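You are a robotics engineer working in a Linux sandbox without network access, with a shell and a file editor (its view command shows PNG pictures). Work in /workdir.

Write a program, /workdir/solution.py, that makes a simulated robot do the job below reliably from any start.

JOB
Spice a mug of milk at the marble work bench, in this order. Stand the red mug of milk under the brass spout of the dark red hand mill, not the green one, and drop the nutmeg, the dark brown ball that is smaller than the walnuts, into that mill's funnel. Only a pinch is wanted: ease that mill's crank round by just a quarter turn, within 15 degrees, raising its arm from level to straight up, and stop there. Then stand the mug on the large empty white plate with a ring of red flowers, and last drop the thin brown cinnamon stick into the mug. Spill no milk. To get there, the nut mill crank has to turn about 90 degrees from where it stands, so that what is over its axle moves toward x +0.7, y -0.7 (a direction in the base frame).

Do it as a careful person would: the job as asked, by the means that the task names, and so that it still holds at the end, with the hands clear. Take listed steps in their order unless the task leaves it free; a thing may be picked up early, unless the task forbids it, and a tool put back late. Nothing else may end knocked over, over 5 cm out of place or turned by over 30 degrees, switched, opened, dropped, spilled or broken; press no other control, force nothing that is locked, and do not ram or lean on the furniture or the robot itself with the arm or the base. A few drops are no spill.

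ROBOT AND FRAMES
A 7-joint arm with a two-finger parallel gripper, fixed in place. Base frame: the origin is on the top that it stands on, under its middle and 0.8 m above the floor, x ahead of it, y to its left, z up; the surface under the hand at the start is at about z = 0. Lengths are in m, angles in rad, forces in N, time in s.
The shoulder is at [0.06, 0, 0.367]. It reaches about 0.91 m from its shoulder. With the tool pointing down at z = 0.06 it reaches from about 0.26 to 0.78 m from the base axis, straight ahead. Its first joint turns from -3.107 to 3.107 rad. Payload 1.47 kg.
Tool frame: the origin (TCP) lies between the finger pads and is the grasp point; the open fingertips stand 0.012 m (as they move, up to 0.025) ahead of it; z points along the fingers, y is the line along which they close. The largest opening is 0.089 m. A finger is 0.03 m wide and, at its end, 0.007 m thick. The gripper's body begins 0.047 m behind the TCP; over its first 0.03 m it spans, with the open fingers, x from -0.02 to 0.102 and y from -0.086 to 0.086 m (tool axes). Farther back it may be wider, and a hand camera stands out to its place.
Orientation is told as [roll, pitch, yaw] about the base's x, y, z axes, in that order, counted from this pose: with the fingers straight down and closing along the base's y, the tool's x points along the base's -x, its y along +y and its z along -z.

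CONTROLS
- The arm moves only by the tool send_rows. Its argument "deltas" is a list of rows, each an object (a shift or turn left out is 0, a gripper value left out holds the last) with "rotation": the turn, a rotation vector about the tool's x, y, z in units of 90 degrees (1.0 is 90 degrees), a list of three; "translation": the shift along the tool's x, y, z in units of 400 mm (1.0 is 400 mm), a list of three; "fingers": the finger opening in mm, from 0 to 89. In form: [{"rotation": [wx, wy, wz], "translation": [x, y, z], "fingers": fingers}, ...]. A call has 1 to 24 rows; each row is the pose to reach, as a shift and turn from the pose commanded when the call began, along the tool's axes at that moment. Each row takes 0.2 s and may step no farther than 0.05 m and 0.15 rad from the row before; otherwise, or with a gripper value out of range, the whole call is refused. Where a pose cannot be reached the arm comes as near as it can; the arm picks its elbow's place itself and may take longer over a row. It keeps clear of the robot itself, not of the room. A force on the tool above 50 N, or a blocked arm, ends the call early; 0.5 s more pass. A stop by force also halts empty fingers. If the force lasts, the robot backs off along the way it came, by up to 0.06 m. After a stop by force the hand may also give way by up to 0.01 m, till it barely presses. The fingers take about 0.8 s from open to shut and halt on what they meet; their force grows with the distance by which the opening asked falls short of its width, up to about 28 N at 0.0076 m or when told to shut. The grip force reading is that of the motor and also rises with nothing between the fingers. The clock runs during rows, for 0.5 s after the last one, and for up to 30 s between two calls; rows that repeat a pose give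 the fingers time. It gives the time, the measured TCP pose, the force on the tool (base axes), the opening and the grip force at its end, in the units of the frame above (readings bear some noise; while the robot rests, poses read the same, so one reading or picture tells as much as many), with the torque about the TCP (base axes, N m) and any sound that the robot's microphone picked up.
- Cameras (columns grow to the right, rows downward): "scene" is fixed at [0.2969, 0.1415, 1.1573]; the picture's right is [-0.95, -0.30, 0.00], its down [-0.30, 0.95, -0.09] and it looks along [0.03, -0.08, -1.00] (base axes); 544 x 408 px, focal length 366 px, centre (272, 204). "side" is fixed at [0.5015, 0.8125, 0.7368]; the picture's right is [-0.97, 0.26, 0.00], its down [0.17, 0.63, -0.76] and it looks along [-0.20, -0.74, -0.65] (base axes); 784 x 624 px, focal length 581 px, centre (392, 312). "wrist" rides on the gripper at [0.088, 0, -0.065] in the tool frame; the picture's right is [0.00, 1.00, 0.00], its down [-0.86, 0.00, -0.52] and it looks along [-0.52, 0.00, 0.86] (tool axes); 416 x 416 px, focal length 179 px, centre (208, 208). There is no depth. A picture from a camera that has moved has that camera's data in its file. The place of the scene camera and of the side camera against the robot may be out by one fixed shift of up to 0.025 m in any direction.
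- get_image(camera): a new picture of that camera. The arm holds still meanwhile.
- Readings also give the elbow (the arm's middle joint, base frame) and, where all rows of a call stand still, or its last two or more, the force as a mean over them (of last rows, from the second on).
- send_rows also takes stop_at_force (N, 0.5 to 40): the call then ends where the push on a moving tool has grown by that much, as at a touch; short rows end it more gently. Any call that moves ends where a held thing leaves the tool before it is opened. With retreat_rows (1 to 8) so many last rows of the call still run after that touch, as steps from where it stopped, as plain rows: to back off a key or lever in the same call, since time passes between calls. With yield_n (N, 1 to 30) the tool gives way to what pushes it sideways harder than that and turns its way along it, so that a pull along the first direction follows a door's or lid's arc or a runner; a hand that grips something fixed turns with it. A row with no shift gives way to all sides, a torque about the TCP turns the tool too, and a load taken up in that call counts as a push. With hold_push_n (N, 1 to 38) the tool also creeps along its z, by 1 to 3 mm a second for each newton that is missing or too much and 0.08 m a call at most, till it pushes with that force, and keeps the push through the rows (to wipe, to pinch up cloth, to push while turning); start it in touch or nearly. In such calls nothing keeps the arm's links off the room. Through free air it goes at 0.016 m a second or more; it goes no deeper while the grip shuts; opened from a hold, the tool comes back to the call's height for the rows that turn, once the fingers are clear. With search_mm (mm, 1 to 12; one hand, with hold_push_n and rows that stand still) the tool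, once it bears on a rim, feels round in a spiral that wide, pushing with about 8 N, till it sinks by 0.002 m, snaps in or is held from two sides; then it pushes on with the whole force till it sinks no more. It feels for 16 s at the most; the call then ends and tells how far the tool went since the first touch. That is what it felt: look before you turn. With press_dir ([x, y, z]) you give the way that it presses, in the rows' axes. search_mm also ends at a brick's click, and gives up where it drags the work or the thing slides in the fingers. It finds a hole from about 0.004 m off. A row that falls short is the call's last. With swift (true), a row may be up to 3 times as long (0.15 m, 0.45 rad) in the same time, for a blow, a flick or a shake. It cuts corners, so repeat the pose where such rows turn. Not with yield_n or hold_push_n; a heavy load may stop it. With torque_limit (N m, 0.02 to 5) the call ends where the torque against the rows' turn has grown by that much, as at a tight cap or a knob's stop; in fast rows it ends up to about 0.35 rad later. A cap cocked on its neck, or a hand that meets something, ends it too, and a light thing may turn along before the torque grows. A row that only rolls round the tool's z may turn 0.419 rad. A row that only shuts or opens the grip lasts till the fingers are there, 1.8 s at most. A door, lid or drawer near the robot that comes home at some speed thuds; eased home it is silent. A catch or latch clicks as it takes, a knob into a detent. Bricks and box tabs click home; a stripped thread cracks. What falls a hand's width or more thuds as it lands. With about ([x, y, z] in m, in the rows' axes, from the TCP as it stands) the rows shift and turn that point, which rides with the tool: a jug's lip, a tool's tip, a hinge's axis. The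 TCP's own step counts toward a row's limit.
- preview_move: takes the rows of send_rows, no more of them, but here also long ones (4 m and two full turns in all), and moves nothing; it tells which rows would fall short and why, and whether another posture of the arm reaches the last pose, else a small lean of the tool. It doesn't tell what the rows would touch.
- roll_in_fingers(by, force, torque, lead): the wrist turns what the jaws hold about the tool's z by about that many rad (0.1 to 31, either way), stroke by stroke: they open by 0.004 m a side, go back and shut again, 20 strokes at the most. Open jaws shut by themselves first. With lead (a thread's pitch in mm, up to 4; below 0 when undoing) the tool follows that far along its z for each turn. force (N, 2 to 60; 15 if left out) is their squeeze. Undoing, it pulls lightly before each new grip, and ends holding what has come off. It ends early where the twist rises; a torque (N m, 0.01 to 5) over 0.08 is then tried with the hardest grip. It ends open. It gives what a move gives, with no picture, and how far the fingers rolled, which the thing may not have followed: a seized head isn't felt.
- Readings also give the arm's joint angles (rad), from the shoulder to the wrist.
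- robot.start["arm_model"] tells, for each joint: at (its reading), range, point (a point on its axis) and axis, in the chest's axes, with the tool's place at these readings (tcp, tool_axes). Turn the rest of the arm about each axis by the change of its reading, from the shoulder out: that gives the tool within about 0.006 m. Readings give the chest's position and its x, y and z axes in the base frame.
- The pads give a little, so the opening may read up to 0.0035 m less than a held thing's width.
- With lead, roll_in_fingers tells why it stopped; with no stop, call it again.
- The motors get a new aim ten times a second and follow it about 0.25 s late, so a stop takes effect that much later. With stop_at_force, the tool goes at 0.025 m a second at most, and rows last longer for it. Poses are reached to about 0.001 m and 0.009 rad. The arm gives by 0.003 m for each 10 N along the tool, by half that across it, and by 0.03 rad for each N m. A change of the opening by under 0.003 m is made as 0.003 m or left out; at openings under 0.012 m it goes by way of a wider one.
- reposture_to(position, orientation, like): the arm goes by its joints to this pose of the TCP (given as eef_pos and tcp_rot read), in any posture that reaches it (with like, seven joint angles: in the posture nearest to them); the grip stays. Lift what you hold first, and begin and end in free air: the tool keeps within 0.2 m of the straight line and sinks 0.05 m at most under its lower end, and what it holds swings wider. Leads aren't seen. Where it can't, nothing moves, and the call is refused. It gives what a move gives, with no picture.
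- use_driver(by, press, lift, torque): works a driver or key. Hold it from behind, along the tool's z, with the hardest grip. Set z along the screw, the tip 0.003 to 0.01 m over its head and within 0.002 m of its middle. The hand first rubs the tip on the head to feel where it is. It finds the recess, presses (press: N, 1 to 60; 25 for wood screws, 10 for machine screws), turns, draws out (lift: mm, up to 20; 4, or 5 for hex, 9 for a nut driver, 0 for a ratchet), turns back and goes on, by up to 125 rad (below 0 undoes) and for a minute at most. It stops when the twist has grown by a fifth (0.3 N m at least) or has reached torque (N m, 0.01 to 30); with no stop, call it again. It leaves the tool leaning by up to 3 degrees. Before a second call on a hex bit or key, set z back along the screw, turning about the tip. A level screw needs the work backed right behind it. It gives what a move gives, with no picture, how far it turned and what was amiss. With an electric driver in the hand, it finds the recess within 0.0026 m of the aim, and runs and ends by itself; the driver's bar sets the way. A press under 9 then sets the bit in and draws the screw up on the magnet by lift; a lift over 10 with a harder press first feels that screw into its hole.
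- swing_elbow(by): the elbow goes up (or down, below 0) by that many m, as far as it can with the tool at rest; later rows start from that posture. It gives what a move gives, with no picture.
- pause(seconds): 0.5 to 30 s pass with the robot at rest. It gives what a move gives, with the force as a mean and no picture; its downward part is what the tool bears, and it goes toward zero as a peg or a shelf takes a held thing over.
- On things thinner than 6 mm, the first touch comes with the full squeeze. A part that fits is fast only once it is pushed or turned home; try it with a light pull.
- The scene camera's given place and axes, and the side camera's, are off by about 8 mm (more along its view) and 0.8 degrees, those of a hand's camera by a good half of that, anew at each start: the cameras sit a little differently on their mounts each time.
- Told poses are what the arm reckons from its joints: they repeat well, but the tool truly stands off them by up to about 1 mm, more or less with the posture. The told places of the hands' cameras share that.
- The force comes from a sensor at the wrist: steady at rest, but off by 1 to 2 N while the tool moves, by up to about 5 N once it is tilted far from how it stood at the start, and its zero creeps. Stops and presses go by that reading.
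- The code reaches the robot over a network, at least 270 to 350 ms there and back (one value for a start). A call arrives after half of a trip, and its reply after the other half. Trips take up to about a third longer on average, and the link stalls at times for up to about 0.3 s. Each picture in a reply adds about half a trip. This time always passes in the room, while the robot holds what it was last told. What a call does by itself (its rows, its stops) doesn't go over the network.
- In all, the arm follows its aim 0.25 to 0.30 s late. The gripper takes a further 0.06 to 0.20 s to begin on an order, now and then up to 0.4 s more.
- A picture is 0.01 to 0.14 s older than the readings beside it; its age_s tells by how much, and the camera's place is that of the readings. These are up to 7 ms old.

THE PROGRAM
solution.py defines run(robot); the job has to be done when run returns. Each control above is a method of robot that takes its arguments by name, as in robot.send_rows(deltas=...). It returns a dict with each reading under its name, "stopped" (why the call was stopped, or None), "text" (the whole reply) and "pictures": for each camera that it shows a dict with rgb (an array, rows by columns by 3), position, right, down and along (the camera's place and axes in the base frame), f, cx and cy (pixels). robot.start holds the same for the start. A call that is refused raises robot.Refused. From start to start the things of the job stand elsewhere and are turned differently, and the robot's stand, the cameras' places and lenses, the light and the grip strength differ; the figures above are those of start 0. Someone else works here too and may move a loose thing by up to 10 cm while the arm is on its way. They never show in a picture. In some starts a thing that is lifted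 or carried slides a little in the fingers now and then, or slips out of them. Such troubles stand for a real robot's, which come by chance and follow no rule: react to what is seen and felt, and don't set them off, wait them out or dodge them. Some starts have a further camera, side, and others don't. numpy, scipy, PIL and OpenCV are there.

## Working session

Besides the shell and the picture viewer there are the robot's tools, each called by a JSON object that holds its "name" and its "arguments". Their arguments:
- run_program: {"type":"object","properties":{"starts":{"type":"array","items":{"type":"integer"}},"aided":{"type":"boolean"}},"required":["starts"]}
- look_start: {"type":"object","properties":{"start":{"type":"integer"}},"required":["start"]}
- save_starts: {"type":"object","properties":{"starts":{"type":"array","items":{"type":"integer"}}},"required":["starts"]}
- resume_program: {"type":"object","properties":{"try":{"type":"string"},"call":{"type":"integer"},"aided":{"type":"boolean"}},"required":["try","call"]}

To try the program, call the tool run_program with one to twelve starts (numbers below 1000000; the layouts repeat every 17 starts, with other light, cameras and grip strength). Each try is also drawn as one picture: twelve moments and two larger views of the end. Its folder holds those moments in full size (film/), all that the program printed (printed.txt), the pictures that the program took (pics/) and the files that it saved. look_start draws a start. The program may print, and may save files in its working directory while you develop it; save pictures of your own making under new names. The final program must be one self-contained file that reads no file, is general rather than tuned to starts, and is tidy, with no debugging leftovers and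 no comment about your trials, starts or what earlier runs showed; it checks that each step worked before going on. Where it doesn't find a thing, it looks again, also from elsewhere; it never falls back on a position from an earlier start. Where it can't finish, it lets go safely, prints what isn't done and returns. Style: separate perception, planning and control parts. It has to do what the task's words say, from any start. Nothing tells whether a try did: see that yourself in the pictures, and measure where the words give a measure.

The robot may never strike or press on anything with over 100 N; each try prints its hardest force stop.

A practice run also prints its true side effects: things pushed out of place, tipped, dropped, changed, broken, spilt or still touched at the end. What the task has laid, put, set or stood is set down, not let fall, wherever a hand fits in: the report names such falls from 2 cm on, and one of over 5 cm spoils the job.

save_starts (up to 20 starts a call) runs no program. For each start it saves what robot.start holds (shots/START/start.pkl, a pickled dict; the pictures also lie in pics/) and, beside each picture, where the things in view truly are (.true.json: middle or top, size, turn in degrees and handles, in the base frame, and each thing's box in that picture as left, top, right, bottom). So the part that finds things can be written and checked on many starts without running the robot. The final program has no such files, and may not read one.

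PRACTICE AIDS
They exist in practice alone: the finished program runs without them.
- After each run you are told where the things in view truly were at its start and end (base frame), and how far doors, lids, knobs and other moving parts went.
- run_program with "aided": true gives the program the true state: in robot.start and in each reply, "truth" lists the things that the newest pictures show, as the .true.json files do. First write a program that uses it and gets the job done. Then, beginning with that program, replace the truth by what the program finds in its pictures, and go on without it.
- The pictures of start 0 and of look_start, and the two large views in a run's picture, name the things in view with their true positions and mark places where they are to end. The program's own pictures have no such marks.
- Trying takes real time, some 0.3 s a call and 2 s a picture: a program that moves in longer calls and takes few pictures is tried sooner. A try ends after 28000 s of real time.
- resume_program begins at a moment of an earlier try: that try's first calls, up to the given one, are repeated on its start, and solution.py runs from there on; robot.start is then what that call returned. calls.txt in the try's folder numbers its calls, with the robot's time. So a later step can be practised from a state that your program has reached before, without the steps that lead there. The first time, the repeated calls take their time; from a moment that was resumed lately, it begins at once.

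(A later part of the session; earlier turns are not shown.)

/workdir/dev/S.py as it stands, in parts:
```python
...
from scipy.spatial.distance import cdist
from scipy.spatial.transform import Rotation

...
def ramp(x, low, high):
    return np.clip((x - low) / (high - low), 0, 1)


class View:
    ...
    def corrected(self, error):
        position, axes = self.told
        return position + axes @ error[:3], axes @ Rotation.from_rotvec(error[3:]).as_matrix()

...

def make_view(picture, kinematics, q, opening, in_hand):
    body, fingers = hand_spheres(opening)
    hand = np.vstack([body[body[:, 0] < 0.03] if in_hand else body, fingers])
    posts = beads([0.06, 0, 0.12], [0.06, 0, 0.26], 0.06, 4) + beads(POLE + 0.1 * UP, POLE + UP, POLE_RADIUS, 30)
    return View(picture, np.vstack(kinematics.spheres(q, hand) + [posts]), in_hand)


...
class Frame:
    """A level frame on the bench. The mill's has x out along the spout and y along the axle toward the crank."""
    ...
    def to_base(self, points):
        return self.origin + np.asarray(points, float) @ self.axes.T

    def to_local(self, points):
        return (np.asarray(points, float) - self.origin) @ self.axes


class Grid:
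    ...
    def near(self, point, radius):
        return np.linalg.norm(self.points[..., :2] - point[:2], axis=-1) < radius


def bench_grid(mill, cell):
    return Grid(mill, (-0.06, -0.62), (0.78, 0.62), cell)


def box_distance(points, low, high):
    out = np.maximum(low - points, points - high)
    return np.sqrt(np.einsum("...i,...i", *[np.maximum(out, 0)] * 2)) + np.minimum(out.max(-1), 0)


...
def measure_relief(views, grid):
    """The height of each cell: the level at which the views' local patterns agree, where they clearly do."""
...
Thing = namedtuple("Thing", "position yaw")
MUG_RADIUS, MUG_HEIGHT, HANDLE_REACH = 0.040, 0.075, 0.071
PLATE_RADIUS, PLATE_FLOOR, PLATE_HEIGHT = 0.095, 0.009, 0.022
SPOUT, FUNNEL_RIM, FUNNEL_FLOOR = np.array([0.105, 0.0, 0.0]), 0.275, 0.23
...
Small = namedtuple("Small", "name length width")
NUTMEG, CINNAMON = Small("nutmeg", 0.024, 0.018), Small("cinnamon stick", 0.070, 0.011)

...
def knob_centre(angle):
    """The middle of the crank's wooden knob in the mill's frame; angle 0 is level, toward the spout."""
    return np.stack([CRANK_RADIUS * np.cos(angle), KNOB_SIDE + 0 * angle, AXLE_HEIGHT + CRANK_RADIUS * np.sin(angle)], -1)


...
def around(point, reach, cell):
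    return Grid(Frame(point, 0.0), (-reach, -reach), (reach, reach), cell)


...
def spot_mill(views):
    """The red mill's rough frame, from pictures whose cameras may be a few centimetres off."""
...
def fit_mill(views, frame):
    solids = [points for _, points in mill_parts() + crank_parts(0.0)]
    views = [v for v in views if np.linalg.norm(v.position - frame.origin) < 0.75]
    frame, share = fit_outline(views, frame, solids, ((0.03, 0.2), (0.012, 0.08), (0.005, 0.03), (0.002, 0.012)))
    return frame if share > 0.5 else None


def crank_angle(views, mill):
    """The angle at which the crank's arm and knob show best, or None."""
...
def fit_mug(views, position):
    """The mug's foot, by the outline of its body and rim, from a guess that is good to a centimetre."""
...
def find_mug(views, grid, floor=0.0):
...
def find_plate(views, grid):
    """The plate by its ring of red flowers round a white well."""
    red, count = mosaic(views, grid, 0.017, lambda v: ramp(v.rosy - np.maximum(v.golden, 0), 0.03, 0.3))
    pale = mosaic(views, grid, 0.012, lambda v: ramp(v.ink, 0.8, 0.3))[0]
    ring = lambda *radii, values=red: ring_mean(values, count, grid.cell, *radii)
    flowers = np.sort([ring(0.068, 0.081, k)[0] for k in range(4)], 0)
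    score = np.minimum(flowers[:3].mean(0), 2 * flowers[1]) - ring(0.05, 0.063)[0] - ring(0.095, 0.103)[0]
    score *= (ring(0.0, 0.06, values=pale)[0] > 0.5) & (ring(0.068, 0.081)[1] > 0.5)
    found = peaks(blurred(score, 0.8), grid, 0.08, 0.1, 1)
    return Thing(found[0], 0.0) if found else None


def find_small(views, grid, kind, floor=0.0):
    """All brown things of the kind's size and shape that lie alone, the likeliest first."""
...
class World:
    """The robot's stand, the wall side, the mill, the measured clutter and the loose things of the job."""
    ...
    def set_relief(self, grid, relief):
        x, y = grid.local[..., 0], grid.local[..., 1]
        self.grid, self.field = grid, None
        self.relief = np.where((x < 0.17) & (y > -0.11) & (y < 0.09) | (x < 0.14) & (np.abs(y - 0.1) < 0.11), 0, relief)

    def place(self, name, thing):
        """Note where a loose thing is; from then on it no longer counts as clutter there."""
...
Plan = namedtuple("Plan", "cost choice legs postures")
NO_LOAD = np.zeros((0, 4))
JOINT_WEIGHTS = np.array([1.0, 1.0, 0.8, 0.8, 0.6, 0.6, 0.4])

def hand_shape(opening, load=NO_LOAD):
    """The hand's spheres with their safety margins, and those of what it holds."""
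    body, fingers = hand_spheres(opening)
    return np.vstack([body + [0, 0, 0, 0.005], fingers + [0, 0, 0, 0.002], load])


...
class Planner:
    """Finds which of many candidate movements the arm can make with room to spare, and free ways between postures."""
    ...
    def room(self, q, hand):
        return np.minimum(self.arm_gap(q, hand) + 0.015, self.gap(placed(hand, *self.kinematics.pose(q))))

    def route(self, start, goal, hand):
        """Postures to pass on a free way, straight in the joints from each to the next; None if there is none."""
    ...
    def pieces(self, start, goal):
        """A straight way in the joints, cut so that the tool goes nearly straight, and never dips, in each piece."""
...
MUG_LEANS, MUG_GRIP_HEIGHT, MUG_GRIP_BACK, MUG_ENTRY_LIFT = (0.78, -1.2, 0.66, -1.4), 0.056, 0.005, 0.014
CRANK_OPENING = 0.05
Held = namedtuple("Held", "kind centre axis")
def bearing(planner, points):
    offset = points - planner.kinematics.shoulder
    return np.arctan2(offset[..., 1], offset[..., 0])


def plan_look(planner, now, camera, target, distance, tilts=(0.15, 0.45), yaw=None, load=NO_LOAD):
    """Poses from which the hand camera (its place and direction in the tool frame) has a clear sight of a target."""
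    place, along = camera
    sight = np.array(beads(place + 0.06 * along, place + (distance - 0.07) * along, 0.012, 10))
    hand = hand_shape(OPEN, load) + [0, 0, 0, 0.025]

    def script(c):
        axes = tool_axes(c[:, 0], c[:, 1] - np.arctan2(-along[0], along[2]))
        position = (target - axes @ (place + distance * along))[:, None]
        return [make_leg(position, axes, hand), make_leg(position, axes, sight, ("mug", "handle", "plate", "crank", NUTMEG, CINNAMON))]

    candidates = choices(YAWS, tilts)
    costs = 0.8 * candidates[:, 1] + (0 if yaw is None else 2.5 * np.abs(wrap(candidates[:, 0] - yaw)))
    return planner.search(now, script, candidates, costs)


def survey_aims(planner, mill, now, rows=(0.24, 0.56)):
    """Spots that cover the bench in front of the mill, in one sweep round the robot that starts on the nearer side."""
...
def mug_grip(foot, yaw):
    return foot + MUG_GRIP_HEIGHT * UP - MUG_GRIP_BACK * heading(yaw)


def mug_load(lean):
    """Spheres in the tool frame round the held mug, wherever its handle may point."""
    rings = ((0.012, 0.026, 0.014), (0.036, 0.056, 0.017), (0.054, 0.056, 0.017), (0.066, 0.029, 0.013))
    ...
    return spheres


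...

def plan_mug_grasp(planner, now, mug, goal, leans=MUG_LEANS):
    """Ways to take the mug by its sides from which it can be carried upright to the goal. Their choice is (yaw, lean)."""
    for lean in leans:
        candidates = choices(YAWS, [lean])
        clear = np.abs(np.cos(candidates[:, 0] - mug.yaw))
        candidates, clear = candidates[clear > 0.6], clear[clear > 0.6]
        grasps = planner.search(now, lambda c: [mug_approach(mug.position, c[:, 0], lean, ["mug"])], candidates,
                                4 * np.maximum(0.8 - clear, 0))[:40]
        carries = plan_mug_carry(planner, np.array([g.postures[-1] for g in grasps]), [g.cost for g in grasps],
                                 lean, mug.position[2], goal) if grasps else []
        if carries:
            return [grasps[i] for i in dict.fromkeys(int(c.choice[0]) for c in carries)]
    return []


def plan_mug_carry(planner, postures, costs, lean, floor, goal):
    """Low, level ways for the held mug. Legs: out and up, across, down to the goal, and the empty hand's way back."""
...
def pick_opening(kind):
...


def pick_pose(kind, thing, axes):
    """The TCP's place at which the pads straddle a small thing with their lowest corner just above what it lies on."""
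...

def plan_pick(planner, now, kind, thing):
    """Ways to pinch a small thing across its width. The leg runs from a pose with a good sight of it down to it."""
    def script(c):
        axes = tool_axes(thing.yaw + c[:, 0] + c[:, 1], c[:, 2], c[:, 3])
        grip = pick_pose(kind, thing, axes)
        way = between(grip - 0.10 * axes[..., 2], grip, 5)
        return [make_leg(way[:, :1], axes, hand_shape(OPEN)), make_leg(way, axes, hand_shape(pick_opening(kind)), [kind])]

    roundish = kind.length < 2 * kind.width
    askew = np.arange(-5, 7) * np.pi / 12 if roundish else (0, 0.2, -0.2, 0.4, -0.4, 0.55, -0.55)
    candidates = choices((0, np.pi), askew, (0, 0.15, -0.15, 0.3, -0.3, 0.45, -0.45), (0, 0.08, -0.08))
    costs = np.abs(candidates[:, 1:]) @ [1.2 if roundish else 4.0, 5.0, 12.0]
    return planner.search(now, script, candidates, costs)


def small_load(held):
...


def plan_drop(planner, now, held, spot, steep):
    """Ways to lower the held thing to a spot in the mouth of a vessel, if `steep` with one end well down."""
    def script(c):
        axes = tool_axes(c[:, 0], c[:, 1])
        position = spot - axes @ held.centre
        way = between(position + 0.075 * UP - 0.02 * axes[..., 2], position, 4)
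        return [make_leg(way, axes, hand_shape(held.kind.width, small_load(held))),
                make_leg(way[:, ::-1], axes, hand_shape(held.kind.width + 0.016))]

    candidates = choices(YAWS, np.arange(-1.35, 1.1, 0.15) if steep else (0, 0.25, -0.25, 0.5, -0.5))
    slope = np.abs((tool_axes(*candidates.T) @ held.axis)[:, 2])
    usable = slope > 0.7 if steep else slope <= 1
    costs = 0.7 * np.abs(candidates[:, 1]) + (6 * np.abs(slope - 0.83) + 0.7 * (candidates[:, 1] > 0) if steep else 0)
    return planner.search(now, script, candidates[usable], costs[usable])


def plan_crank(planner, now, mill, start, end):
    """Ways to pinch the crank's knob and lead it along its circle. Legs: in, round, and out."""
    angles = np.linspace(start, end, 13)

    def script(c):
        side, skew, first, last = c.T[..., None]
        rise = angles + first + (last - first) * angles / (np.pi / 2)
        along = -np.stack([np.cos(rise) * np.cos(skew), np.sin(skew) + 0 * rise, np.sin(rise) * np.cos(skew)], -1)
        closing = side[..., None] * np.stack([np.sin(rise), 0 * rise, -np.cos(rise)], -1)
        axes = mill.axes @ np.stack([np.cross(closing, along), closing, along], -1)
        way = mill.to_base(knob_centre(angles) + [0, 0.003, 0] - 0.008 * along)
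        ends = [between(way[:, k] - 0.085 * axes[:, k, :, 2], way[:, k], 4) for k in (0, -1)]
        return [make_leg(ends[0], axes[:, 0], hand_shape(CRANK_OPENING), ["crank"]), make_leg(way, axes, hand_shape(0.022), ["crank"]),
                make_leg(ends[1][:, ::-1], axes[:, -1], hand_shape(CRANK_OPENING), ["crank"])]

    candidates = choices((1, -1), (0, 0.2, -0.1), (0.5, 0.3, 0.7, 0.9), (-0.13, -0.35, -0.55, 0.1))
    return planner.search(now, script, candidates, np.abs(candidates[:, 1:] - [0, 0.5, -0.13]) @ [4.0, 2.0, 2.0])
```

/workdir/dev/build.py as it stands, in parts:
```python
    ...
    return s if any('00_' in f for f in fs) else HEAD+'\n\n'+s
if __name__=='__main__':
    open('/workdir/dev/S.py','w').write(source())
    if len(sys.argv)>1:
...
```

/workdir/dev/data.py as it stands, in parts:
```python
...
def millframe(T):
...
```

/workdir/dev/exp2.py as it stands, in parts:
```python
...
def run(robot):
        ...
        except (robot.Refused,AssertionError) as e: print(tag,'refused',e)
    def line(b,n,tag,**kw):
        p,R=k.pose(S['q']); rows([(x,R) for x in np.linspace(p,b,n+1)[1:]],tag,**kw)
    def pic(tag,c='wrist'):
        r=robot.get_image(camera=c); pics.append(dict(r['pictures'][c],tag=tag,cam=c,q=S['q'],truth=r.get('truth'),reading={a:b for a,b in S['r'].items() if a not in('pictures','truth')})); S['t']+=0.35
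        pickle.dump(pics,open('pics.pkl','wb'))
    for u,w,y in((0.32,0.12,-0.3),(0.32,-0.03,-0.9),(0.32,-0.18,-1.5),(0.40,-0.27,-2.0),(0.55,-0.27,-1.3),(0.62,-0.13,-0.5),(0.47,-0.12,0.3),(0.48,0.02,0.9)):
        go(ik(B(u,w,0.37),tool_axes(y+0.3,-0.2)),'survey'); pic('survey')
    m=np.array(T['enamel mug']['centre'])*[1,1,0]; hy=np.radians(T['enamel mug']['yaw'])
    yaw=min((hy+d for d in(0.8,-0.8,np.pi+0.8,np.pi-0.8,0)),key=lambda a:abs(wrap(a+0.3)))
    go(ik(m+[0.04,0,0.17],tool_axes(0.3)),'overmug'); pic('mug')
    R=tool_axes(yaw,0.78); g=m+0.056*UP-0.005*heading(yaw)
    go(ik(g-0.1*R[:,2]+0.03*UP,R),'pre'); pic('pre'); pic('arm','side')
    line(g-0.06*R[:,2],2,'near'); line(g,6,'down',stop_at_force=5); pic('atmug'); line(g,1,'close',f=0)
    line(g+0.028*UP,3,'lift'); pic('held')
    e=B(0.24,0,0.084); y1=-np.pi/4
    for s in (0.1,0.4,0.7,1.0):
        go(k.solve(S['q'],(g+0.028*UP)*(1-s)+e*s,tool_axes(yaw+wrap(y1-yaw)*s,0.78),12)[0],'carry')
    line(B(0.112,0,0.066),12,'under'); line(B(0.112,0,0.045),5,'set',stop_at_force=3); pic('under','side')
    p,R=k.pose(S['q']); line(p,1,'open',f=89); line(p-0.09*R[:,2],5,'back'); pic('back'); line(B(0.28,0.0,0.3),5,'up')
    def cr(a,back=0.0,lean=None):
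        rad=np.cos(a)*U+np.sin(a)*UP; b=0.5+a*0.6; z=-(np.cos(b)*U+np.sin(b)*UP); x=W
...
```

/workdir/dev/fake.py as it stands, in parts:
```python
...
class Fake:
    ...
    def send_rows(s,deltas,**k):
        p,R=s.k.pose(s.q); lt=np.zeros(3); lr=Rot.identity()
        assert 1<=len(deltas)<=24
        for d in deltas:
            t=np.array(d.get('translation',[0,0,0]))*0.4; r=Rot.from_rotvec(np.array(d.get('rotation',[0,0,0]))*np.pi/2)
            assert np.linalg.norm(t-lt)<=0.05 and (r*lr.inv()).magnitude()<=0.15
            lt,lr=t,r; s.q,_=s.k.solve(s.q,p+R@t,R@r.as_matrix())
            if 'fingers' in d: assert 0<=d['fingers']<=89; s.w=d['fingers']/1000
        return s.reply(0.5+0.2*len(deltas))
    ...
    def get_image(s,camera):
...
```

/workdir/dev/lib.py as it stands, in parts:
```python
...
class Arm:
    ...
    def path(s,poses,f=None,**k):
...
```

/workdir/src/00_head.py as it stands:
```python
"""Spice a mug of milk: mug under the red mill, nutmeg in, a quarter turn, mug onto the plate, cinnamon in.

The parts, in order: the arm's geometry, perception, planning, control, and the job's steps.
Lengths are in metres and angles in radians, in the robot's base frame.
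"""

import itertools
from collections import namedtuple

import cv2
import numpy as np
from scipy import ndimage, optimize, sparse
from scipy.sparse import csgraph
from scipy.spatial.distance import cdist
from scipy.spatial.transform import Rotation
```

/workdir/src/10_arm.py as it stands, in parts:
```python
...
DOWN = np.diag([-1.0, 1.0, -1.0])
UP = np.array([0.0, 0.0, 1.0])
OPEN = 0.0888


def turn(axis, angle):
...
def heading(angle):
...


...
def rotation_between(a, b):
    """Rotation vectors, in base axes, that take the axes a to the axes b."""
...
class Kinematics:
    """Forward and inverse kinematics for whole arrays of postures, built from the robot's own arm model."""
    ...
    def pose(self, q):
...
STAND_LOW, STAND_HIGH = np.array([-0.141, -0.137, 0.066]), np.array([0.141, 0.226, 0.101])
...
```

View /workdir/v/m.png

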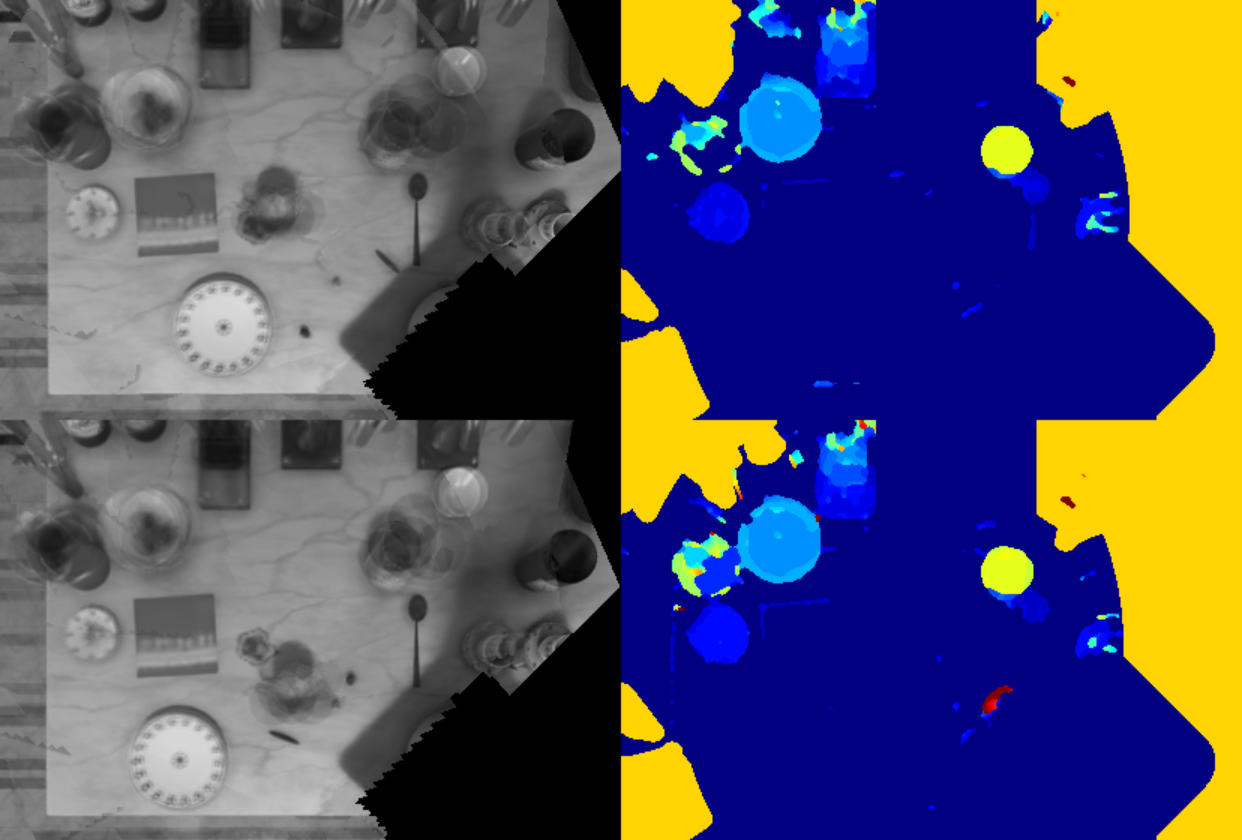

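```bash
cd /workdir; cat > src/40_control.py <<'E'
# ---------------------------------------------------------------- control

class Trouble(Exception):
    """A step did not go as planned; the job sorts itself out and tries it again."""


class Arm:
    """Sends the movements to the robot and keeps its latest readings."""

    def __init__(self, robot):
        self.robot = robot
        self._note(robot.start)

    def _note(self, reply):
        self.q, self.position = np.array(reply["joint angles"]), np.array(reply["eef_pos"])
        self.axes = Rotation.from_euler("xyz", reply["tcp_rot"]).as_matrix() @ DOWN
        self.width, self.force = reply["width"], np.array(reply["ft_force"])
        return reply.get("stopped")

    def _call(self, control, **arguments):
        try:
            return self._note(getattr(self.robot, control)(**arguments))
        except self.robot.Refused as refusal:
            raise Trouble(f"the robot refused a move ({refusal})") from None

    def _rows(self, positions, axes, opening, **options):
        shifts = (positions - self.position) @ self.axes / 0.4
        turns = rotation_between(self.axes, axes) @ self.axes / (np.pi / 2)
        fingers = {} if opening is None else {"fingers": 1000 * opening}
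        return self._call("send_rows", deltas=[{"translation": s.tolist(), "rotation": t.tolist(), **fingers}
                                               for s, t in zip(shifts, turns)], **options)

    def reposture(self, q, position, axes):
        stopped = self._call("reposture_to", position=position.tolist(), like=q.tolist(),
                             orientation=Rotation.from_matrix(axes @ DOWN).as_euler("xyz").tolist())
        if stopped or np.linalg.norm(position - self.position) > 0.01:
            raise Trouble(f"the arm did not arrive ({stopped})")

    def follow(self, positions, axes=None, speed=0.2, spin=0.6, opening=None):
        """Go through poses (or places, without turning), easing in and out, at no more than the speeds given."""
        positions = np.vstack([self.position, positions])
        axes = np.broadcast_to(self.axes, (len(positions), 3, 3)) if axes is None else np.vstack([[self.axes], axes])
        seconds = np.maximum(np.linalg.norm(np.diff(positions, axis=0), axis=1) / speed,
                             np.linalg.norm(rotation_between(axes[:-1], axes[1:]), axis=1) / spin)
        clock = np.append(0, np.cumsum(seconds + 1e-4))
        turning = Slerp(clock, Rotation.from_matrix(axes))
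        stops = np.linspace(0, clock[-1], 2 + int(clock[-1] / 3.1))
        for begin, end in zip(stops, stops[1:]):
            share = np.linspace(0, 1, 2 + int(1.5 * (end - begin) / 0.2))[1:]
            times = np.minimum(begin + (end - begin) * share ** 2 * (3 - 2 * share), clock[-1])
            way = np.column_stack([np.interp(times, clock, p) for p in positions.T])
            stopped = self._rows(way, turning(times).as_matrix(), opening)
            if stopped or np.linalg.norm(way[-1] - self.position) > 0.008:
                raise Trouble(f"the arm did not get through ({stopped})")

    def feel(self, position, force, axes=None):
        """Creep straight to a place; True if something was touched on the way."""
        count = min(24, 1 + int(np.linalg.norm(position - self.position) / 0.005))
        axes = np.broadcast_to(self.axes if axes is None else axes, (count, 3, 3))
        stopped = self._rows(np.linspace(self.position, position, count + 1)[1:], axes, None, stop_at_force=force)
        if not stopped and np.linalg.norm(position - self.position) > 0.006:
            raise Trouble("the arm fell short")
        return bool(stopped)

    def grip(self, opening):
        self._rows(self.position[None], self.axes[None], opening)
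        return self.width

    def picture(self, camera):
        return self.robot.get_image(camera=camera)["pictures"][camera]
E
sed -i 's/^from scipy.spatial.transform import Rotation$/from scipy.spatial.transform import Rotation, Slerp/' src/00_head.py
cat > src/26_eyes.py <<'E'
class Eyes:
    """Turns the robot's pictures into views and finds the things of the job in them."""

    def __init__(self, start, kinematics):
        self.kinematics, self.error = kinematics, np.zeros(6)
        q, pictures = np.array(start["joint angles"]), start["pictures"]
        self.first = [make_view(p, kinematics, q, start["width"], name == "wrist") for name, p in pictures.items()]
        position, axes = kinematics.pose(q)
        self.camera = (pictures["wrist"]["position"] - position) @ axes, np.array(pictures["wrist"]["along"]) @ axes

    def view(self, picture, q, opening, load):
        view = make_view(picture, self.kinematics, q, opening, True, load)
        view.position, view.axes = view.corrected(self.error)
        return view

    def calibrate(self, views):
        error = calibrate(views)
        if error is not None:
            self.error = error
            for view in views:
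                view.position, view.axes = view.corrected(error)
        return error is not None

    @staticmethod
    def find(name, views, centre, reach, floor=0.0):
        """The thing within reach of a centre, or None."""
        if name == "mug":
            return find_mug(views, around(centre, reach + 0.06, 0.003), floor)
        if name == "plate":
            return find_plate(views, around(centre, reach + 0.11, 0.003))
        found = find_small(views, around(centre, reach + 0.05, 0.001 if reach < 0.2 else 0.0015), name, floor)
        return found[0] if found else None
E
python3 - <<'E'
s=open('/workdir/src/20_view.py').read()
s=s.replace("def make_view(picture, kinematics, q, opening, in_hand):","def make_view(picture, kinematics, q, opening, in_hand, load=NO_LOAD):")
s=s.replace("else body, fingers])","else body, fingers, load])")
open('/workdir/src/20_view.py','w').write(s)
s=open('/workdir/src/32_planner.py').read()
s=s.replace("NO_LOAD = np.zeros((0, 4))\n","")
open('/workdir/src/32_planner.py','w').write(s)
s=open('/workdir/src/10_arm.py').read()
s=s.replace("OPEN = 0.0888\n","OPEN = 0.0888\nNO_LOAD = np.zeros((0, 4))\n")
open('/workdir/src/10_arm.py','w').write(s)
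s=open('/workdir/src/24_find.py').read()
s=s.replace("lambda v: ramp(v.rosy - np.maximum(v.golden, 0), 0.03, 0.3))","lambda v: ramp(v.rosy - np.maximum(v.golden, 0), 0.03, 0.3), 3.0)")
s=s.replace("lambda v: ramp(v.ink, 0.8, 0.3))[0]","lambda v: ramp(v.ink, 0.8, 0.3), 3.0)[0]")
open('/workdir/src/24_find.py','w').write(s)
E
cat > src/50_job.py <<'E'
# ---------------------------------------------------------------- the job

LOOSE = ("mug", "plate", NUTMEG, CINNAMON)
QUARTER_TURN, CRANK_TOLERANCE = np.pi / 2, np.radians(7)


def called(name):
    return getattr(name, "name", name)


def apart(a, b):
    return np.linalg.norm((a - b)[:2])


class Job:
    """The steps of the job. Each looks before it acts, checks its result, and can be begun again after trouble."""

    def __init__(self, robot):
        self.arm, self.world = Arm(robot), World()
        self.kinematics = Kinematics(robot.start)
        self.eyes, self.planner = Eyes(robot.start, self.kinematics), Planner(self.kinematics, self.world)
        self.held, self.mug_lean, self.mug_floor = None, None, 0.0

    # ---- getting about and looking

    def load(self):
        if self.mug_lean is not None:
            return mug_load(self.mug_lean)
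        return small_load(self.held) if self.held else NO_LOAD

    def go(self, plans, what):
        """Bring the arm to the start of the first of the plans that it can get to, and return that plan."""
        for plan in plans[:4]:
            way = self.planner.route(self.arm.q, plan.postures[0], hand_shape(self.arm.width, self.load()))
            if way is not None:
                for posture in way:
                    for q in self.planner.pieces(self.arm.q, posture):
                        if np.abs(q - self.arm.q).max() > 0.01:
                            self.arm.reposture(q, *self.kinematics.pose(q))
                return plan
        raise Trouble(f"no free way to {what}")

    def see(self):
        return self.eyes.view(self.arm.picture("wrist"), self.arm.q, self.arm.width, self.load())

    def look_at(self, target, distance, **wishes):
        """A view of a target from a pose planned for it, or None if there is no such pose."""
        plans = plan_look(self.planner, self.arm.q, self.eyes.camera, target, distance, load=self.load(), **wishes)
        if not plans:
            return None
        self.go(plans, "a viewpoint")
        return self.see()

    def floor_at(self, position):
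        plate = self.world.things.get("plate")
        return PLATE_FLOOR if plate and apart(plate.position, position) < 0.06 else 0.0

    def spot(self, name, view, near, reach):
        """Find a thing in a view, on the bench or on the plate, and note its place."""
        thing = view and self.eyes.find(name, [view], near, reach, self.floor_at(near))
        if thing and name != "plate" and self.floor_at(thing.position) != self.floor_at(near):
            thing = self.eyes.find(name, [view], thing.position, 0.03, self.floor_at(thing.position))
        if thing:
            self.world.place(name, thing)
        return thing

    def locate(self, name):
        """Look for a thing from above: where it was last, from elsewhere, and then all over the bench."""
        last, aims = self.world.things.get(name), survey_aims(self.planner, self.world.mill, self.arm.q, (0.2, 0.42, 0.62))
        tries = [(aim, 0.36, 0.26, None) for aim in aims]
        if last:
            tries.sort(key=lambda t: apart(t[0], last.position))
            yaw = bearing(self.planner, last.position)
            tries[:0] = [(last.position, 0.27, 0.15, None), (last.position, 0.36, 0.26, yaw + 1.2), (last.position, 0.36, 0.26, yaw - 1.2)]
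        for aim, distance, reach, yaw in tries:
            thing = self.spot(name, self.look_at(aim, distance, yaw=yaw, tilts=(0.15, 0.45, 0.7)), aim, reach)
            if thing and (distance > 0.3 or apart(thing.position, aim) > 0.06):
                thing = self.spot(name, self.look_at(thing.position, 0.27), thing.position, 0.05) or thing
            if thing:
                return thing
        raise Trouble(f"the {called(name)} is nowhere to be seen")

    def known(self, name):
        return self.world.things.get(name) or self.locate(name)

    def survey(self):
        """Find the mill, then look over the bench in front of it from all round."""
        views = list(self.eyes.first)
        mill = spot_mill(views)
        for angle in () if mill else np.linspace(-2.6, 2.6, 7):
            views += filter(None, [self.look_at(0.5 * heading(angle) + 0.15 * UP, 0.55, tilts=(0.45, 0.7), yaw=angle)])
        self.world.mill = mill = mill or spot_mill(views)
        if not mill:
            raise Trouble("the red mill is nowhere to be seen")
        views = []
        for i, aim in enumerate(survey_aims(self.planner, mill, self.arm.q)):
            yaw = bearing(self.planner, aim) + (-0.7, 0.0, 0.7, 0.0)[i % 4]
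            views += filter(None, [self.look_at(aim, 0.47, tilts=(0.1, 0.3), yaw=yaw)])
        if not self.eyes.calibrate(views):
            print("The hand camera could not be calibrated; its told place is used.")
        mill = fit_mill(views, mill)
        if not mill:
            self.world.mill, self.eyes.first = None, self.eyes.first[:1] + views[::2]
            raise Trouble("the red mill's outline does not fit the pictures")
        self.world.mill, grid = mill, bench_grid(mill, 0.003)
        self.world.set_relief(grid, measure_relief(views, grid))
        for name in LOOSE:
            thing = self.eyes.find(name, views, mill.to_base([0.45, -0.05, 0.0]), 0.45)
            if thing:
                self.world.place(name, thing)

    # ---- the mug

    def take_mug(self, goal):
        for _ in range(4):
            mug = self.known("mug")
            if mug.yaw is None:
                mug = self.locate("mug")
                if mug.yaw is None:
                    raise Trouble("the mug's handle is not to be seen")
            plan = self.go(plan_mug_grasp(self.planner, self.arm.q, mug, goal), "take the mug")
            seen = self.eyes.mug_shift(self.see(), mug.position)
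            if seen is not None:
                break
            self.locate("mug")
        else:
            raise Trouble("the mug is not where it was seen")
        leg = plan.legs[0]
        sideways = leg.axes[0][:, 1] * (seen @ leg.axes[0][:, 1])
        way = leg.positions + sideways + 0.3 * (seen - sideways)
        self.arm.follow(way[1:2], leg.axes[1:2], speed=0.1)
        if self.arm.feel(way[-1], 6, leg.axes[-1]):
            raise Trouble("the hand touched something on its way round the mug")
        if not 0.066 < self.arm.grip(0) < 0.084:
            raise Trouble("the fingers did not close on the mug")
        self.mug_lean, self.mug_floor = plan.choice[1], mug.position[2]
        self.mug_handle = mug.yaw - plan.choice[0]

    def carry_plan(self, goal):
        plans = plan_mug_carry(self.planner, self.arm.q[None], [0.0], self.mug_lean, self.mug_floor, goal)
        if not plans:
            raise Trouble("no free way for the mug")
        return plans[0].legs

    def carry(self, leg, speed, poses=slice(None)):
        self.arm.follow(leg.positions[poses], leg.axes[poses], speed=speed, spin=0.5)
        self.note_mug()
        if self.arm.width < 0.066:
            raise Trouble("the mug has slipped out")

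    def note_mug(self):
        """Keep the world's mug at the place where the hand holds it."""
        yaw = np.arctan2(-self.arm.axes[0, 1], self.arm.axes[1, 1])
        foot = (self.arm.position - mug_grip(np.zeros(3), yaw)) * [1, 1, 0]
        self.world.things["mug"] = Thing(foot + self.floor_at(foot) * UP, yaw + self.mug_handle)

    def set_mug_down(self):
        """Lower the mug until it bears on what is under it, let go, and draw the hand back."""
        self.note_mug()
        standing = self.world.things["mug"].position[2] + MUG_GRIP_HEIGHT
        for _ in range(4):
            before = self.arm.position[2]
            touched = self.arm.feel(np.append(self.arm.position[:2], standing - 0.014), 3.5)
            if not touched or self.arm.position[2] < standing + 0.003 or before - self.arm.position[2] < 0.0015:
                break
        self.arm.grip(OPEN)
        self.mug_lean = None
        self.arm.follow([self.arm.position - 0.09 * self.arm.axes[:, 2] + 0.004 * UP], speed=0.1)

    def move_mug(self, goal, check_goal=None):
        """Stand the mug at a goal. `check_goal` is asked for the goal's latest place when the mug is over it."""
        self.take_mug(goal)
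        for _ in range(3):
            leave, across, lower, _ = self.carry_plan(goal)
            self.carry(leave, 0.08)
            self.carry(across, 0.18)
            latest = check_goal() if check_goal else goal
            if apart(latest, goal) < 0.015:
                self.carry(lower._replace(positions=lower.positions + latest - goal), 0.08)
                return self.set_mug_down()
            goal = latest
        raise Trouble("the mug's place keeps changing")

    def mug_to_mill(self):
        goal = self.world.mill.to_base(SPOUT + [0.002, 0, 0])
        if apart(self.known("mug").position, goal) > 0.014:
            self.move_mug(goal)
        if apart(self.locate("mug").position, goal) > 0.014:
            raise Trouble("the mug does not stand under the spout")

    def plate_under_mug(self):
        plate = self.spot("plate", self.see(), self.known("plate").position, 0.13)
        if not plate:
            raise Trouble("the plate is not where it was seen")
        return plate.position + PLATE_FLOOR * UP

    def mug_to_plate(self):
        plate = self.known("plate")
        if apart(self.known("mug").position, plate.position) > 0.02:
            self.move_mug(plate.position + PLATE_FLOOR * UP, self.plate_under_mug)
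        mug = self.locate("mug")
        if apart(mug.position, (self.spot("plate", self.see(), mug.position, 0.13) or self.locate("plate")).position) > 0.02:
            raise Trouble("the mug does not stand in the middle of the plate")

    # ---- the small things

    def pick(self, kind):
        for _ in range(4):
            planned = self.known(kind)
            plan = self.go(plan_pick(self.planner, self.arm.q, kind, planned), f"take the {kind.name}")
            thing = self.spot(kind, self.see(), planned.position, 0.13)
            turned = thing and kind is CINNAMON and abs(np.sin(thing.yaw - planned.yaw)) > 0.2
            if thing and not turned and np.linalg.norm(thing.position - planned.position) < 0.008:
                break
            if not thing:
                self.locate(kind)
        else:
            raise Trouble(f"the {kind.name} is not where it was seen")
        axes = plan.legs[1].axes[0]
        grip = pick_pose(kind, thing, axes)
        self.arm.follow([grip - 0.028 * axes[:, 2]], [axes], speed=0.1, opening=pick_opening(kind))
        if self.arm.feel(grip, 5, axes):
            if self.arm.position[2] > grip[2] + 0.004:
                raise Trouble(f"the hand touched something on its way to the {kind.name}")
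            self.arm.follow([self.arm.position + 0.002 * UP])
        if not kind.width - 0.0065 < self.arm.grip(0) < min(kind.length, 1.4 * kind.width) + 0.004:
            raise Trouble(f"the fingers did not close on the {kind.name}")
        along = heading(thing.yaw) @ self.arm.axes * [1, 0, 1] if kind is CINNAMON else np.array([1.0, 0, 0])
        self.held = Held(kind, (thing.position - self.arm.position) @ self.arm.axes * [1, 0, 1], along / np.linalg.norm(along))
        self.arm.follow([grip - 0.08 * axes[:, 2] + 0.01 * UP], speed=0.1)
        self.check_held()
        del self.world.things[kind]

    def check_held(self):
        if self.arm.width < self.held.kind.width - 0.0065:
            raise Trouble(f"the {self.held.kind.name} has slipped out")

    def let_drop(self, plan, shift=0.0):
        down = plan.legs[0]
        self.arm.follow(down.positions + shift, down.axes, speed=0.1)
        self.check_held()
        self.arm.grip(self.held.kind.width + 0.016)
        self.held = None
        self.arm.follow(plan.legs[1].positions + shift, down.axes, speed=0.12)
        self.arm.grip(OPEN)

    def nutmeg_to_funnel(self):
        self.pick(NUTMEG)
        mouth = self.world.mill.to_base([0, 0, FUNNEL_FLOOR + 0.028])
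        self.let_drop(self.go(plan_drop(self.planner, self.arm.q, self.held, mouth, False), "the funnel"))
        self.see()

    def cinnamon_to_mug(self):
        self.pick(CINNAMON)
        for _ in range(3):
            planned = self.known("mug")
            mouth = planned.position + (MUG_HEIGHT + 0.004) * UP
            plan = self.go(plan_drop(self.planner, self.arm.q, self.held, mouth, True), "the mug's mouth")
            mug = self.spot("mug", self.see(), planned.position, 0.02) or self.locate("mug")
            if apart(mug.position, planned.position) < 0.008 and np.abs(self.arm.q - plan.postures[0]).max() < 0.5:
                break
        else:
            raise Trouble("the mug is not where it was seen")
        self.let_drop(plan, 0.5 * (mug.position - planned.position))
        self.look_at(mouth, 0.25)

    # ---- the crank

    def read_crank(self):
        """Look at the crank and note its angle; if it can't be made out, look from elsewhere."""
        mill = self.world.mill
        for yaw in (None, mill.yaw + np.pi + 0.6, mill.yaw + np.pi - 0.4):
            view = self.see() if yaw is None else self.look_at(mill.to_base(knob_centre(np.array(0.8))), 0.27, tilts=(0.45, 0.7), yaw=yaw)
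            angle = view and crank_angle([view], mill)
            if angle is not None:
                self.world.crank = angle
                return angle
        raise Trouble("the crank is not to be seen")

    def turn_crank(self):
        start = self.world.crank
        way_in, way_round, way_out = self.go(plan_crank(self.planner, self.arm.q, self.world.mill, start, QUARTER_TURN), "the crank").legs
        self.see()
        self.arm.follow(way_in.positions[1:2], way_in.axes[1:2], speed=0.06, opening=CRANK_OPENING)
        if self.arm.feel(way_in.positions[-1], 6, way_in.axes[-1]) or not 0.015 < self.arm.grip(0) < 0.028:
            raise Trouble("the fingers did not close on the crank's knob")
        self.arm.follow(way_round.positions, way_round.axes, speed=0.045, spin=0.4)
        self.world.crank = QUARTER_TURN
        self.arm.grip(CRANK_OPENING)
        self.arm.follow(way_out.positions, way_out.axes, speed=0.1)
        self.arm.grip(OPEN)
        if abs(self.read_crank() - QUARTER_TURN) > CRANK_TOLERANCE:
            raise Trouble("the crank's arm is not upright")

    # ---- after trouble

    def recover(self):
        """Set down or let go of what the hand has, and draw it back into free air."""
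        if self.mug_lean is not None and self.arm.width > 0.066:
            return self.set_mug_down()
        if self.held and self.arm.width < self.held.kind.width - 0.0065:
            self.world.things.setdefault(self.held.kind, Thing(self.arm.position * [1, 1, 0], 0.0))
            self.held = None
        self.mug_lean = None
        if not self.held and self.arm.width < OPEN - 0.005:
            self.arm.grip(min(OPEN, self.arm.width + 0.03))
        if self.planner.room(self.arm.q, hand_shape(self.arm.width)) < 0.02:
            self.arm.follow([self.arm.position - 0.08 * self.arm.axes[:, 2]], speed=0.08)
        if not self.held:
            self.arm.grip(OPEN)

    def attempt(self, step):
        for _ in range(5):
            try:
                step()
                return True
            except Trouble as trouble:
                print(f"Trouble: {trouble}.")
            try:
                self.recover()
            except Trouble as trouble:
                print(f"Trouble in drawing back: {trouble}.")
        return False


def run(robot):
    job = Job(robot)
    steps = [("find the things", job.survey), ("stand the mug under the spout", job.mug_to_mill),
             ("drop the nutmeg into the funnel", job.nutmeg_to_funnel), ("turn the crank by a quarter turn", job.turn_crank),
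             ("stand the mug on the plate", job.mug_to_plate), ("drop the cinnamon stick into the mug", job.cinnamon_to_mug)]
    for i, (_, step) in enumerate(steps):
        if not job.attempt(step):
            print("Not done: " + "; ".join(name for name, _ in steps[i:]) + ".")
            return
    print("The job is done.")
E
cat >> src/26_eyes.py <<'E'

    @staticmethod
    def mug_shift(view, position):
        """How far off its expected place the mug stands, as seen from close by; None if it isn't there."""
        found = fit_mug([view], position)
        return found - position if found is not None and np.linalg.norm(found - position) < 0.009 else None
E
python3 dev/build.py
cat > dev/dry.py <<'E'
"""Dry run of the whole job: perception replaced by the truth, simple grasp physics."""
import sys,time,signal; sys.path.insert(0,'/workdir/dev')
import numpy as np, S
from S import *
from data import load,millframe
from fake import Fake
class Sim(Fake):
    def __init__(s,n,seed=None):
        Fake.__init__(s,n); T=s.T; h,u,w=millframe(T); s.mill=Frame(h,np.arctan2(u[1],u[0])); s.things={}; s.grasp=None; s.crank=0.; s.log=[]
        for name,key in(('mug','enamel mug'),('plate','dessert plate'),(NUTMEG,'nutmeg'),(CINNAMON,'cinnamon stick')):
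            p=np.array(T[key]['centre']); y=np.radians(T[key]['yaw'])
            if name=='mug': p=p*[1,1,0]-0.015*heading(y)
            if name=='plate': p=p*[1,1,0]
            s.things[name]=Thing(p,y)
        s.relief=np.load('/workdir/dev/relief0.npy'); g=bench_grid(s.mill,0.003)
        s.relief[(g.local[...,0]>0.45)|((s.relief==np.float64(0.1))&(np.abs(g.local[...,1])<0.5))]=0
        s.relief[box_distance(g.points+0.08*UP,STAND_LOW,STAND_HIGH)<0.01]=0
        if seed is not None:
            r=np.random.default_rng(seed+1000*n)
            for name in s.things:
                for _ in range(100):
                    p=s.things[name].position+heading(r.uniform(0,7))*r.uniform(0.03,0.1); R={'mug':.075,'plate':.1,NUTMEG:.02,CINNAMON:.04}
                    if (all(apart(p,t.position)>R[name]+R[o]+0.02 for o,t in s.things.items() if o!=name) and s.relief[g.near(p,R[name]+0.02)].max(initial=0)<0.012
                        and box_distance(p*[1,1,0]+0.08*UP,STAND_LOW,STAND_HIGH)>R[name]+0.01 and 0.25<s.mill.to_local(p)[0]<0.73-R[name]):
                        s.things[name]=Thing(p,s.things[name].yaw+r.uniform(-3,3)); break
    def track(s):
        if s.grasp:
            n,off,yaw=s.grasp; p,R=s.k.pose(s.q)
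            if n=='crank': l=s.mill.to_local(p+R@off); s.crank=np.arctan2(l[2]-0.19,l[0])
            else: s.things[n]=Thing(p+R@off,yaw+np.arctan2(-R[0,1],R[1,1]))
    def reply(s,dt): s.track(); return Fake.reply(s,dt)
    def send_rows(s,deltas,**k):
        w0=s.w; f=deltas[-1].get('fingers'); stop=None
        for i,d in enumerate(deltas):
            if 'stop_at_force' in k and s.grasp and s.grasp[0]=='mug':
                p,R=s.k.pose(s.q); m=s.things['mug'].position; fl=0.009 if apart(m,s.things['plate'].position)<0.06 else 0
                if m[2]+(R@d['translation'])[2]*0.4<fl:
                    d=dict(d,translation=list(R.T@((fl-m[2])*UP)/0.4)); deltas=[d]; stop='force'; break
        r=Fake.send_rows(s,deltas,**k); p,R=s.k.pose(s.q)
        if f==0:
            s.w=0
            for n,t in list(s.things.items())+[('crank',Thing(s.mill.to_base(knob_centre(np.array(s.crank))),0))]:
                c=t.position+(0.056*UP if n=='mug' else 0)
                if n!='plate' and np.linalg.norm(c-p)<0.03:
                    s.grasp=(n,R.T@(t.position-p),t.yaw-np.arctan2(-R[0,1],R[1,1])); s.w={'mug':0.075,'crank':0.022}.get(n) or n.width; s.log.append(f'{called(n)[:3]} tilt{np.degrees(np.arccos(-R[2,2])):.0f}{"u" if R[2,0]<0 else "t"}')
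        elif f is not None: s.grasp=None
        r=s.reply(-0.35); r['stopped']=stop; return r
def dry(n,seed=None):
    sim=Sim(n,seed)
    S.make_view=lambda *a:object(); S.spot_mill=lambda v:sim.mill; S.fit_mill=lambda v,m:sim.mill; S.measure_relief=lambda v,g:sim.relief.copy(); S.crank_angle=lambda v,m:sim.crank
    Eyes.view=lambda *a:object(); Eyes.calibrate=lambda *a:True; Eyes.mug_shift=lambda s,v,p:np.zeros(3)
    Eyes.find=lambda s,name,v,c,reach,floor=0:sim.things[name] if apart(sim.things[name].position,c)<reach+0.2 else None
    for n_ in ('nutmeg_in_funnel','stick_in_mug'):
        if hasattr(S,n_): setattr(S,n_,lambda *a:True)
    t=time.time(); print(f'== {n} {seed}',end=' '); S.run(sim)
    print(f'   wall {time.time()-t:.0f} sim {sim.t:.0f} calls {sim.calls}',sim.log,{k:round(v,1) for k,v in TIMES.items()},flush=True); TIMES.clear()
TIMES={}
def timed(o,name):
    f=getattr(o,name)
    def g(*a,**k):
        t=time.time(); r=f(*a,**k); TIMES[name]=TIMES.get(name,0)+time.time()-t
        if name.startswith('plan_') and name!='plan_mug_carry' and VERB: print('   ',name,len(r),r and (round(r[0].cost,1),r[0].choice.round(2),r[0].postures[0].round(2)),round(time.time()-t,1))
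        if name=='plan_mug_carry' and VERB: print('      carry',len(r),r and (round(r[0].cost,1),r[0].choice.round(2)),round(time.time()-t,1))
        if name=='route' and (r is None or VERB and len(r)>1): print('    route',r and len(r))
        return r
    setattr(o,name,g)
VERB='-v' in sys.argv
for n in ('plan_look','plan_mug_grasp','plan_mug_carry','plan_pick','plan_drop','plan_crank'): timed(S,n)
timed(Planner,'route')
if __name__=='__main__':
    for a in sys.argv[1:]:
        if a[0]!='-':
            signal.alarm(280); dry(*[int(x) for x in a.split(':')])
E
export OMP_NUM_THREADS=1 OPENBLAS_NUM_THREADS=1; timeout 300 python3 dev/dry.py -v 0
```

```text
== 0 None     plan_look 0 [] 0.0
    plan_look 0 [] 0.0
    plan_look 0 [] 0.0
    plan_look 0 [] 0.0
    plan_look 0 [] 0.0
    plan_look 0 [] 0.0
    plan_look 0 [] 0.0
    plan_look 0 [] 0.0
      carry 58 (np.float64(5.6), array([7.  , 5.24, 0.04, 0.  , 0.  ])) 1.0
    plan_mug_grasp 18 (np.float64(2.5), array([4.19, 0.78]), array([ 0.08,  0.82,  0.58,  1.66, -0.67,  1.61, -0.11])) 1.3
    route 2
      carry 39 (np.float64(3.5), array([0.  , 5.24, 0.04, 0.  , 0.  ])) 0.3
    plan_look 82 (np.float64(1.4), array([4.97, 0.7 ]), array([-0.62,  0.39,  0.53,  2.14, -0.56,  0.67, -1.52])) 0.0
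    plan_pick 98 (np.float64(3.2), array([ 3.14,  0.  , -0.3 ,  0.  ]), array([-0.51,  0.27,  1.24,  2.59, -0.24,  0.77, -2.62])) 0.1
    plan_drop 32 (np.float64(2.2), array([5.5, 0.5]), array([-0.59,  0.18,  0.32,  1.87, -0.45,  0.7 , -2.36])) 0.2
    route 2
    plan_crank 18 (np.float64(5.2), array([-1.  , -0.1 ,  0.7 , -0.35]), array([-1.09, -0.21,  0.64,  2.62, -1.95,  0.28,  0.7 ])) 0.3
      carry 60 (np.float64(4.0), array([0.  , 6.02, 0.04, 0.  , 0.  ])) 0.8
    plan_mug_grasp 10 (np.float64(1.9), array([5.24, 0.78]), array([-0.79,  0.55,  0.84,  2.32, -1.77,  1.  , -0.69])) 0.9
    route 2
      carry 49 (np.float64(2.2), array([0.  , 6.02, 0.04, 0.  , 0.  ])) 0.8
    plan_look 278 (np.float64(1.2), array([4.97, 0.45]), array([-0.46,  0.67,  1.36,  2.29, -0.83,  0.82, -0.39])) 0.1
    plan_pick 37 (np.float64(5.8), array([ 0.  ,  0.  , -0.45,  0.  ]), array([-1.66,  0.69,  1.52,  2.7 , -0.78,  1.13, -2.55])) 0.1
    plan_drop 234 (np.float64(3.3), array([6.02, 0.45]), array([-1.46,  0.01,  2.47,  2.48, -0.75,  0.67, -1.27])) 0.1
    plan_look 216 (np.float64(0.8), array([4.97, 0.15]), array([-1.54,  0.2 ,  2.19,  2.5 ,  0.35,  0.63, -1.45])) 0.0
The job is done.
   wall 5 sim 118 calls 108 ['mug tilt45u', 'nut tilt17t', 'cra tilt50u', 'mug tilt45u', 'cin tilt26t'] {'plan_look': 0.2, 'plan_mug_carry': 2.8, 'plan_mug_grasp': 2.1, 'route': 0.1, 'plan_pick': 0.2, 'plan_drop': 0.3, 'plan_crank': 0.3}
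```

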